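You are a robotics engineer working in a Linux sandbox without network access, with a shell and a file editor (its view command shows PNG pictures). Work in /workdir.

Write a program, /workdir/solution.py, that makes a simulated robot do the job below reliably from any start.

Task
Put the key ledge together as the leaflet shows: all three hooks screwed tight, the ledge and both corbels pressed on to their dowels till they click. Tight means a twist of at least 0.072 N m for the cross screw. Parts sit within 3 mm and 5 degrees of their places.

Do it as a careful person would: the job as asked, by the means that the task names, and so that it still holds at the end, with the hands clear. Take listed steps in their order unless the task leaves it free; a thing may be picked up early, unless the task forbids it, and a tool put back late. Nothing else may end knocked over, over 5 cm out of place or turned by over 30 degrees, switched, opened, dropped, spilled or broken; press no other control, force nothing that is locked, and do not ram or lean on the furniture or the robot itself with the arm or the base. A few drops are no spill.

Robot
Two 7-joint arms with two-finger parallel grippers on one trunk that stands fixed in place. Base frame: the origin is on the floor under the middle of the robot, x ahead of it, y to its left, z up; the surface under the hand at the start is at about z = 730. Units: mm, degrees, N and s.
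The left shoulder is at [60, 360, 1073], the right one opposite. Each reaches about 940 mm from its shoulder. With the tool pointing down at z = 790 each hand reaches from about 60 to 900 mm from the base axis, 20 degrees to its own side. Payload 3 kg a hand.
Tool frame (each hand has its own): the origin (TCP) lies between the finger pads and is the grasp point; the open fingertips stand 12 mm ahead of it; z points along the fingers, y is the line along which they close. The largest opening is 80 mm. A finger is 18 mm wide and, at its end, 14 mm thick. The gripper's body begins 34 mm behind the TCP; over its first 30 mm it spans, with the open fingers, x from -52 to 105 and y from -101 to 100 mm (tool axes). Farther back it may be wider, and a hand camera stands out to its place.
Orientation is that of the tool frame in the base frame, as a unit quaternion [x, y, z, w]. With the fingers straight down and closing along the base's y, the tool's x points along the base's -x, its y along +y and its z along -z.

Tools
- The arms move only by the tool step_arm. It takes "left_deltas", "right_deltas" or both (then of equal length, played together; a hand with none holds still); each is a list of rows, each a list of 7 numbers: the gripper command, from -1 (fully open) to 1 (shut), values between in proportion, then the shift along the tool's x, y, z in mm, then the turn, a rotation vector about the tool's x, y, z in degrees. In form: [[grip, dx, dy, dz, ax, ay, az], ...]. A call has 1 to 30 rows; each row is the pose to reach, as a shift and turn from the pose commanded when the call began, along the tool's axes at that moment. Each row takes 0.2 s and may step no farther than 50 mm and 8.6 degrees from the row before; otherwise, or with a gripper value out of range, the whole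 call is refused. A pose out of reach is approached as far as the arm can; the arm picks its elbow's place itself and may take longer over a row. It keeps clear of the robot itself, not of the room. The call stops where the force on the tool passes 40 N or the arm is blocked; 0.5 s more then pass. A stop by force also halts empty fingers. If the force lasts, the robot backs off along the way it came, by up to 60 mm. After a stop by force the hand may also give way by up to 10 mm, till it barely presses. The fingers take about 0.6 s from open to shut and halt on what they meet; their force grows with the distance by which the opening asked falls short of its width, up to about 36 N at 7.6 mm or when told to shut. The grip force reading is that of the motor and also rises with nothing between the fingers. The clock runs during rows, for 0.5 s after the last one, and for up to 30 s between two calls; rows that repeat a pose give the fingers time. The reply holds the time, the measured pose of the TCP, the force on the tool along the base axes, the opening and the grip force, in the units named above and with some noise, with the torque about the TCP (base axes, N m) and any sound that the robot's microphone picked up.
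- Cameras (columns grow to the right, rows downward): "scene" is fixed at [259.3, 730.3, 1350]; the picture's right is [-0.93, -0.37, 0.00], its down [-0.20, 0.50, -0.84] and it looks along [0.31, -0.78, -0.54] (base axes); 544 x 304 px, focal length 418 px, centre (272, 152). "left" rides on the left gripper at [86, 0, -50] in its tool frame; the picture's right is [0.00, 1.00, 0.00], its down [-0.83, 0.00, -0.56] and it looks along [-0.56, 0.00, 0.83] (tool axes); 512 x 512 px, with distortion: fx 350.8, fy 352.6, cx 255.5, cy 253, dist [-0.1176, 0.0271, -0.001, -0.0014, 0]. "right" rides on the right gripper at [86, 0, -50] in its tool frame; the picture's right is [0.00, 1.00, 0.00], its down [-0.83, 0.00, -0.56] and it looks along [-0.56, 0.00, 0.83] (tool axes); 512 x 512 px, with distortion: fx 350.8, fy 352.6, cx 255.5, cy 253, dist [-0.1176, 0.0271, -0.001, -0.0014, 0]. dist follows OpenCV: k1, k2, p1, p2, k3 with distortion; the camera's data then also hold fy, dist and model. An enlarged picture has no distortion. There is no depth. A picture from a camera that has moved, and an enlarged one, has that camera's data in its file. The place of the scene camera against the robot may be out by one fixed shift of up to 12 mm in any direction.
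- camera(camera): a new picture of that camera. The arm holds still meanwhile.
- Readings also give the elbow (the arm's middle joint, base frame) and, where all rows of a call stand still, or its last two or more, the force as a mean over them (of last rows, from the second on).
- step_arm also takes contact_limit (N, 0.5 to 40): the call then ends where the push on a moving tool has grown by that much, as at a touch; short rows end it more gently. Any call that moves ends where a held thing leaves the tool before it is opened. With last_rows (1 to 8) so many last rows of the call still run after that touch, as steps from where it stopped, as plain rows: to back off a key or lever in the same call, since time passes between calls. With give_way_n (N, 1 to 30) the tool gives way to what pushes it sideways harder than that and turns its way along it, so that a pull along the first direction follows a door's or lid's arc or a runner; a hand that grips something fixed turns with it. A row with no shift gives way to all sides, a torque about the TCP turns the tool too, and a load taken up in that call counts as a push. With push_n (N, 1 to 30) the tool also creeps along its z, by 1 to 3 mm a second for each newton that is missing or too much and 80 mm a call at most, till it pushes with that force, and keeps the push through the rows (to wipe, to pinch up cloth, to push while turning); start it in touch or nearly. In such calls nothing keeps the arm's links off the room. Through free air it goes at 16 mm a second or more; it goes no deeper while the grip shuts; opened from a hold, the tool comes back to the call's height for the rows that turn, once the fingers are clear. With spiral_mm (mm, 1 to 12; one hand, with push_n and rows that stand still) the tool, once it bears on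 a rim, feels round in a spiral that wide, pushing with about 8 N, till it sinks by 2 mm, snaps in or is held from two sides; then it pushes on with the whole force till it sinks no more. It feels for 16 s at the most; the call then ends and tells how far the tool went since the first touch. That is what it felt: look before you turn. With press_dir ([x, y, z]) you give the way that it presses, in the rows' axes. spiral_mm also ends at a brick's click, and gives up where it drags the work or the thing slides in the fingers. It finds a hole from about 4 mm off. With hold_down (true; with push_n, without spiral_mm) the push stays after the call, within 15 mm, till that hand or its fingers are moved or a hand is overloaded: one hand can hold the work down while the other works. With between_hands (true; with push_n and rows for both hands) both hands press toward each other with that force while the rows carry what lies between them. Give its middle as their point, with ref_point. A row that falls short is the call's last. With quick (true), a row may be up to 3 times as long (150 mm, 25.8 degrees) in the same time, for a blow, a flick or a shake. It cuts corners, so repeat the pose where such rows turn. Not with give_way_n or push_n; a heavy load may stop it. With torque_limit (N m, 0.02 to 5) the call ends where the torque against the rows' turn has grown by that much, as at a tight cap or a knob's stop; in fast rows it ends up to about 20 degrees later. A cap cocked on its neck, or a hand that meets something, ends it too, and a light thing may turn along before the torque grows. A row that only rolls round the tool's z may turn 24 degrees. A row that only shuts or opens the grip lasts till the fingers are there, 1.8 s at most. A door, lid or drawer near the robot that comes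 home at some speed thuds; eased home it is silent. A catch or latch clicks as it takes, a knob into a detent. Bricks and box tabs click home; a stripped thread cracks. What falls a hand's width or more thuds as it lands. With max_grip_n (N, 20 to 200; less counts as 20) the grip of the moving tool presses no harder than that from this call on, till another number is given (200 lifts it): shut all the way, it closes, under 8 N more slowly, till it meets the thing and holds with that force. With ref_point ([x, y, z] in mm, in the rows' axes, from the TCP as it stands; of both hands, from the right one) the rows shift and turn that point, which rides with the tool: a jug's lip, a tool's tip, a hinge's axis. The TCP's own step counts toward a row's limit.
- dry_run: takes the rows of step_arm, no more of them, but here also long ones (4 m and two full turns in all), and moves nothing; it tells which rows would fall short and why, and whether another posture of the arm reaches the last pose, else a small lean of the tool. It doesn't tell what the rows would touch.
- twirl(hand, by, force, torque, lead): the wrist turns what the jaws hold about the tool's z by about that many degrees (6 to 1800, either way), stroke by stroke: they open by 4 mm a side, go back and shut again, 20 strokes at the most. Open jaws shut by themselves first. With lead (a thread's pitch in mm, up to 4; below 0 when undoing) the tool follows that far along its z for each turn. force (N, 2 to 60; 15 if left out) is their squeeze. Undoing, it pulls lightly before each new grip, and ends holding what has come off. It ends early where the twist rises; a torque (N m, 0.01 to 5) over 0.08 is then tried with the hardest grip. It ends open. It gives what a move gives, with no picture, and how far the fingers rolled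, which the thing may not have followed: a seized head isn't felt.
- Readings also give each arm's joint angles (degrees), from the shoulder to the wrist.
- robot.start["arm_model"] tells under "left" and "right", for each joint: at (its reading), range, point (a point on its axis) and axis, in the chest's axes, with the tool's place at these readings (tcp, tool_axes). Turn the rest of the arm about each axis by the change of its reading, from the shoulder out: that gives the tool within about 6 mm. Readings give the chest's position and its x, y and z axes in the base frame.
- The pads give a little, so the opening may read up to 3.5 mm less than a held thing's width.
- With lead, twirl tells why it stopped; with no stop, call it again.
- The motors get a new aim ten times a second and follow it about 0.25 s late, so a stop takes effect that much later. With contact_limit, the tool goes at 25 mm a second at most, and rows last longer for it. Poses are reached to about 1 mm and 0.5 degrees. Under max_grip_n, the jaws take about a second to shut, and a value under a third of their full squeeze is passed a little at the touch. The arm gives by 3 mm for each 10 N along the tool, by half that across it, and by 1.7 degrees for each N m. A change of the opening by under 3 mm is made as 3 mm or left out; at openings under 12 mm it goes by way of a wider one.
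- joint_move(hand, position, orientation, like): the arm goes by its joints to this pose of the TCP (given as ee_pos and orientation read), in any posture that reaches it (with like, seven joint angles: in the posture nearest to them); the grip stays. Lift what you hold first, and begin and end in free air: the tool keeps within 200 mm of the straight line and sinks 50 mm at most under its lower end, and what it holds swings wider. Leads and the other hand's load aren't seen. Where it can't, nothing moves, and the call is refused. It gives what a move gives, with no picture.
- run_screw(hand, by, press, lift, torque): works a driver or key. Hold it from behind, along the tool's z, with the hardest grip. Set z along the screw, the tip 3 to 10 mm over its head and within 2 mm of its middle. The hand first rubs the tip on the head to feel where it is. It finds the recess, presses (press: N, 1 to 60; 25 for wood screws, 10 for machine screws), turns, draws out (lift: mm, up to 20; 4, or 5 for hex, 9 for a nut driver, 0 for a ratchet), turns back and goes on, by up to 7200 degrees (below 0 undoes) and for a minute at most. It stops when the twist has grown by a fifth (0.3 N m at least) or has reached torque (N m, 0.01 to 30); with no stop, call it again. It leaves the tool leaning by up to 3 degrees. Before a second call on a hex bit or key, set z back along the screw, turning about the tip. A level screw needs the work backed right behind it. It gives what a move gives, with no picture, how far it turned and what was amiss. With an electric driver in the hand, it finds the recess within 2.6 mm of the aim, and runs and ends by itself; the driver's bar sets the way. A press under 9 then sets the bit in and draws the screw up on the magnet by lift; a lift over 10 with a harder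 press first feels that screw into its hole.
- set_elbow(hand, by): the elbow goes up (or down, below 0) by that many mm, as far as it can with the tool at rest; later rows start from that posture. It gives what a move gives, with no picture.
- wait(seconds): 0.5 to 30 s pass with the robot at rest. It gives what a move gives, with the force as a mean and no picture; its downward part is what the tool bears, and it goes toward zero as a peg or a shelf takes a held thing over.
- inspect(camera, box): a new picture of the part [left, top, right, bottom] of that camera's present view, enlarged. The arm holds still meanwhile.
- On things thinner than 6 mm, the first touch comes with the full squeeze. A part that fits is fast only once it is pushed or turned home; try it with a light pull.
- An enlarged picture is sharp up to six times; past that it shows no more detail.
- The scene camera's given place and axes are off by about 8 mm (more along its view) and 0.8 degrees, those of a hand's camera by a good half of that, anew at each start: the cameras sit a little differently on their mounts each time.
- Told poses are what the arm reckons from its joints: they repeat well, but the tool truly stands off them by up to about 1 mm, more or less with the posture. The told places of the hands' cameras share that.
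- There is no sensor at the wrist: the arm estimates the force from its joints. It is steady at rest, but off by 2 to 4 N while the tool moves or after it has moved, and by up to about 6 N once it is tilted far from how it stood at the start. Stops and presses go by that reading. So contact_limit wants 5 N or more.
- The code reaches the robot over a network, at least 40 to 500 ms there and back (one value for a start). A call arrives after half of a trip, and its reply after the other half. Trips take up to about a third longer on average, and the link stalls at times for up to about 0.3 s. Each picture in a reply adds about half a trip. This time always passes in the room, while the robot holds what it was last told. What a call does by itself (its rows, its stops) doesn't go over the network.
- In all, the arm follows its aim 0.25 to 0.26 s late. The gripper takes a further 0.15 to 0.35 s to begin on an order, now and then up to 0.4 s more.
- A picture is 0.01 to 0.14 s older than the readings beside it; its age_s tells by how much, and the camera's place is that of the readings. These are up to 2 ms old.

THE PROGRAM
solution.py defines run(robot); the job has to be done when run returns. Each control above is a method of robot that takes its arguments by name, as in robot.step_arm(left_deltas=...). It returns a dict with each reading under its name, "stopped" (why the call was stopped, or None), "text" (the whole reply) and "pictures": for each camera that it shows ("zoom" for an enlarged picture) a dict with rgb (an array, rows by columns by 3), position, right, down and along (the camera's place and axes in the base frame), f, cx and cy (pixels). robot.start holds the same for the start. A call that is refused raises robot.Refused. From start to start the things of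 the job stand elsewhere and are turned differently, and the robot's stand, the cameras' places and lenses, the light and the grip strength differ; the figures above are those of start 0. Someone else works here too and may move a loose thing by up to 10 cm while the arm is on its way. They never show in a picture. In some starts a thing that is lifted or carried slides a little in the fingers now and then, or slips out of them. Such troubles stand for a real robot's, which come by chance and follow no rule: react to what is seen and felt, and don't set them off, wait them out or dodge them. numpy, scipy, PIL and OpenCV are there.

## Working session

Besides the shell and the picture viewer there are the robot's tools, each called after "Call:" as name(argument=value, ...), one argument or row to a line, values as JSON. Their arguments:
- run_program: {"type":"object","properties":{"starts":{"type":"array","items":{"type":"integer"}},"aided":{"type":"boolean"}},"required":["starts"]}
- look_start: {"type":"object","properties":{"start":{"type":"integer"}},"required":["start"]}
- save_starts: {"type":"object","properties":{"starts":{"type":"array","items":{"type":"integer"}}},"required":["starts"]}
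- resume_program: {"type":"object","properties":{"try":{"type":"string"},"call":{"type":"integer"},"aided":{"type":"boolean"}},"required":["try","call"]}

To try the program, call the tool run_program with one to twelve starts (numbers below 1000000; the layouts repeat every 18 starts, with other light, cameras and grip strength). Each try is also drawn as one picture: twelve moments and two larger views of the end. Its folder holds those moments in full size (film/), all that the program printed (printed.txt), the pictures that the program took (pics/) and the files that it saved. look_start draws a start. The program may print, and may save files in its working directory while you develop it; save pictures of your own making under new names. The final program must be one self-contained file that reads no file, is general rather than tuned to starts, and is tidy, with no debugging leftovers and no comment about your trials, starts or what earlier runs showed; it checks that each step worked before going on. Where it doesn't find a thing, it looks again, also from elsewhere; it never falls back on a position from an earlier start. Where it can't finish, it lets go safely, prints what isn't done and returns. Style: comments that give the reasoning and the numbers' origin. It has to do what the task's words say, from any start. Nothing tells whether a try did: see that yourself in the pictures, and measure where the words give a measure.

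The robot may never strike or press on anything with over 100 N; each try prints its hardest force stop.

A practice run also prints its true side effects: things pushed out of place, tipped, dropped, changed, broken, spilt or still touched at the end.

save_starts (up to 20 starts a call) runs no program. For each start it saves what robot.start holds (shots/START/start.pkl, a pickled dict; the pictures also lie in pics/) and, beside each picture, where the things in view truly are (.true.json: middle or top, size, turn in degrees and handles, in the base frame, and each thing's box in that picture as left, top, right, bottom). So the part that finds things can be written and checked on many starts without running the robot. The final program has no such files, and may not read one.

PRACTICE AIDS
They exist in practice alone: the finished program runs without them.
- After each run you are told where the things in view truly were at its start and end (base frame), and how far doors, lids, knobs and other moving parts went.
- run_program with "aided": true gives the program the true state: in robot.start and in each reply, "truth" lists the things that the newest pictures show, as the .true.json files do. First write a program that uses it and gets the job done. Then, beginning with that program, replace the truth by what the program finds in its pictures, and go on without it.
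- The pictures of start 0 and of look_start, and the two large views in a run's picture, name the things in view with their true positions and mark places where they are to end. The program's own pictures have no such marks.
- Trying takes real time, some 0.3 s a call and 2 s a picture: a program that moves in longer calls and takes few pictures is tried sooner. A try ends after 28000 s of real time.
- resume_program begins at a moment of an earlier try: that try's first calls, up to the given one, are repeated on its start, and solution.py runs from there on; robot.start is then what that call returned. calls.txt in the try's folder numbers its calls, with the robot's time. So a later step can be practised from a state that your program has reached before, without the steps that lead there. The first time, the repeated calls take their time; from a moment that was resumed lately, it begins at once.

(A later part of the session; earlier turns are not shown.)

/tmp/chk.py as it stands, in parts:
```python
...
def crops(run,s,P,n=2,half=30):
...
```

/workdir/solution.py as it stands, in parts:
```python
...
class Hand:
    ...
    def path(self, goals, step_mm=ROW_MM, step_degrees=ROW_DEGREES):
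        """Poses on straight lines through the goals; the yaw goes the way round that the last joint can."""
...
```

View /workdir/runs/034_start122/film.png

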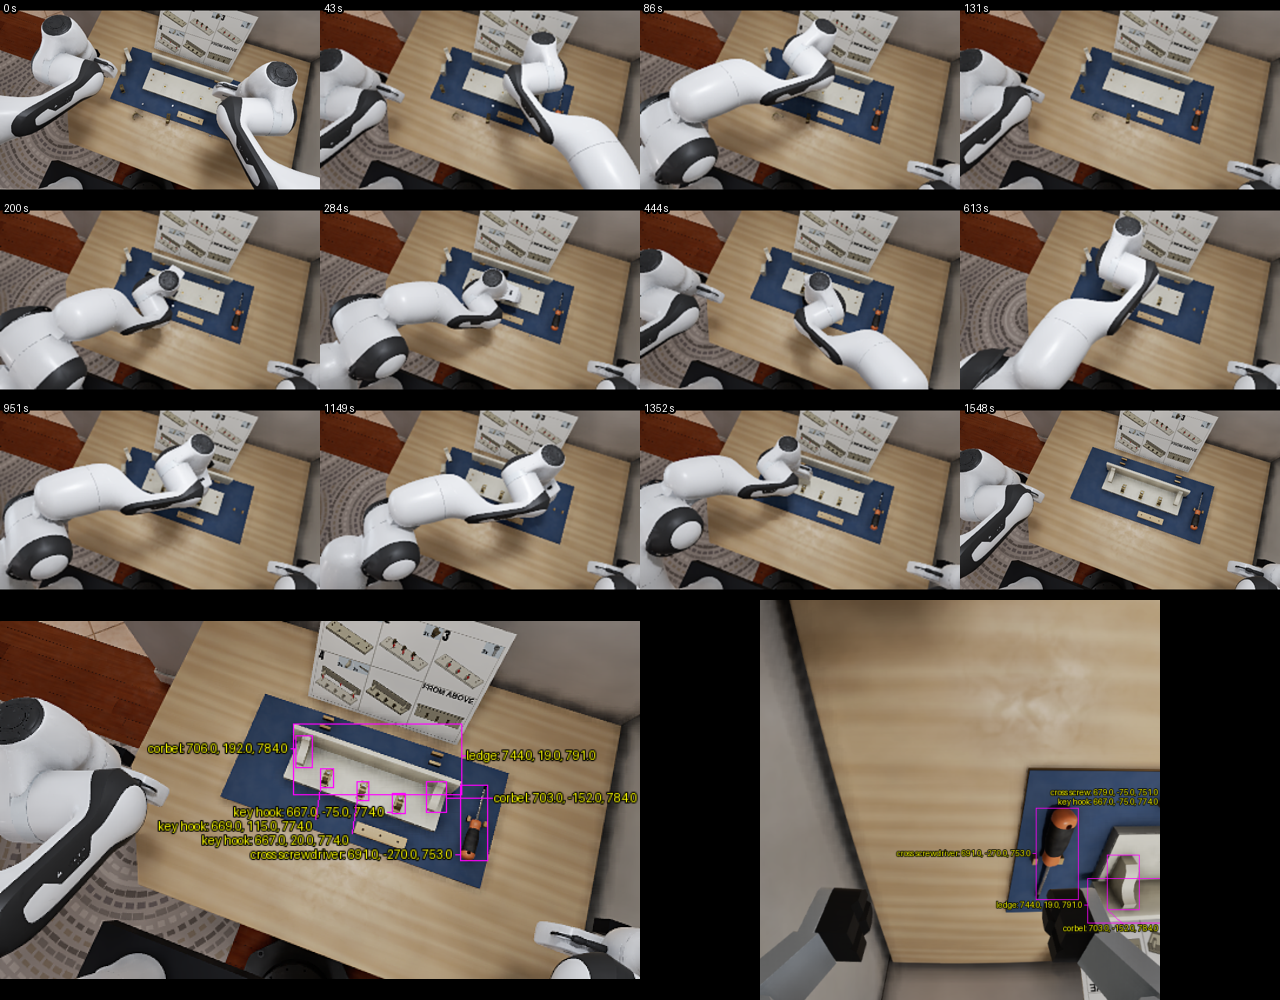

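```bash
cd /workdir; python3 - <<'EOF'
import sys; sys.path.insert(0,'/tmp')
from chk import *
L=[(122,(682,115,760)),(122,(681,20,760)),(123,(681,113,760)),(123,(681,18,760))]
cv2.imwrite('/tmp/chk2.png',np.vstack([np.hstack(crops('034',s,P,4,22)) for s,P in L]))
EOF
grep -c "lost its load" runs/034_start*/printed.txt | grep -v ":0"; grep -l "press a ledge home" runs/034_start*/printed.txt; grep -h Trouble runs/034_start*/printed.txt | sort | uniq -c; grep -n -i "DEBUG\|open(\|pickle\|start [0-9]\|trial" solution.py | grep -v "hand.open\|def open\|giver.open\|taker.open"
```

```text
runs/034_start122/printed.txt:1
runs/034_start123/printed.txt:1
runs/034_start114/printed.txt
runs/034_start118/printed.txt
runs/034_start121/printed.txt
      2 Trouble: the hook isn't down in its pocket.
      2 Trouble: the left hand has lost its load.
```

View /tmp/chk2.png

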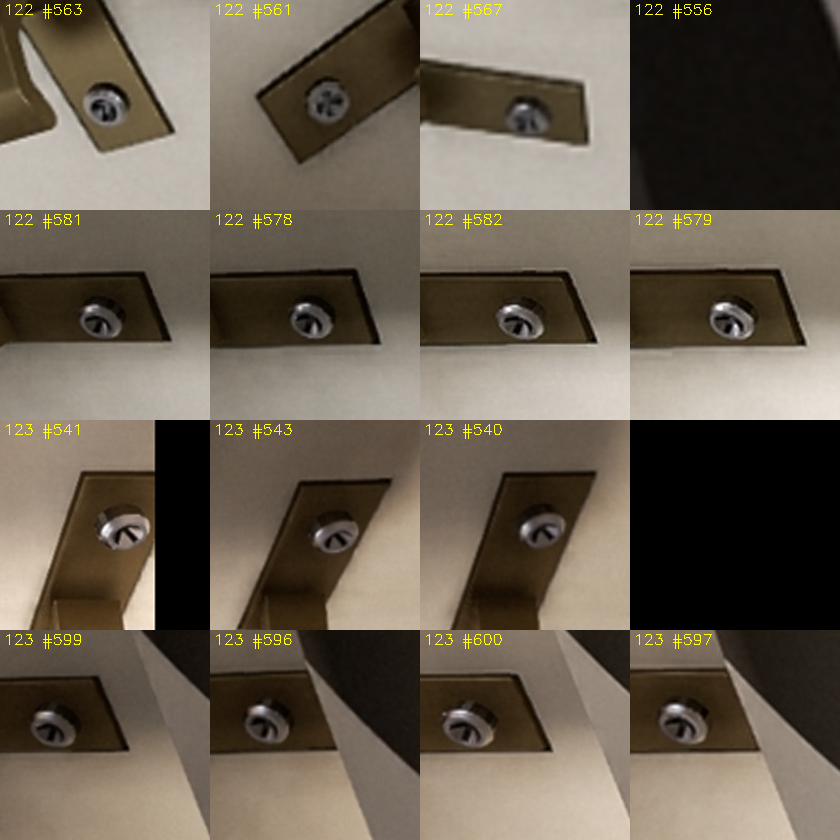

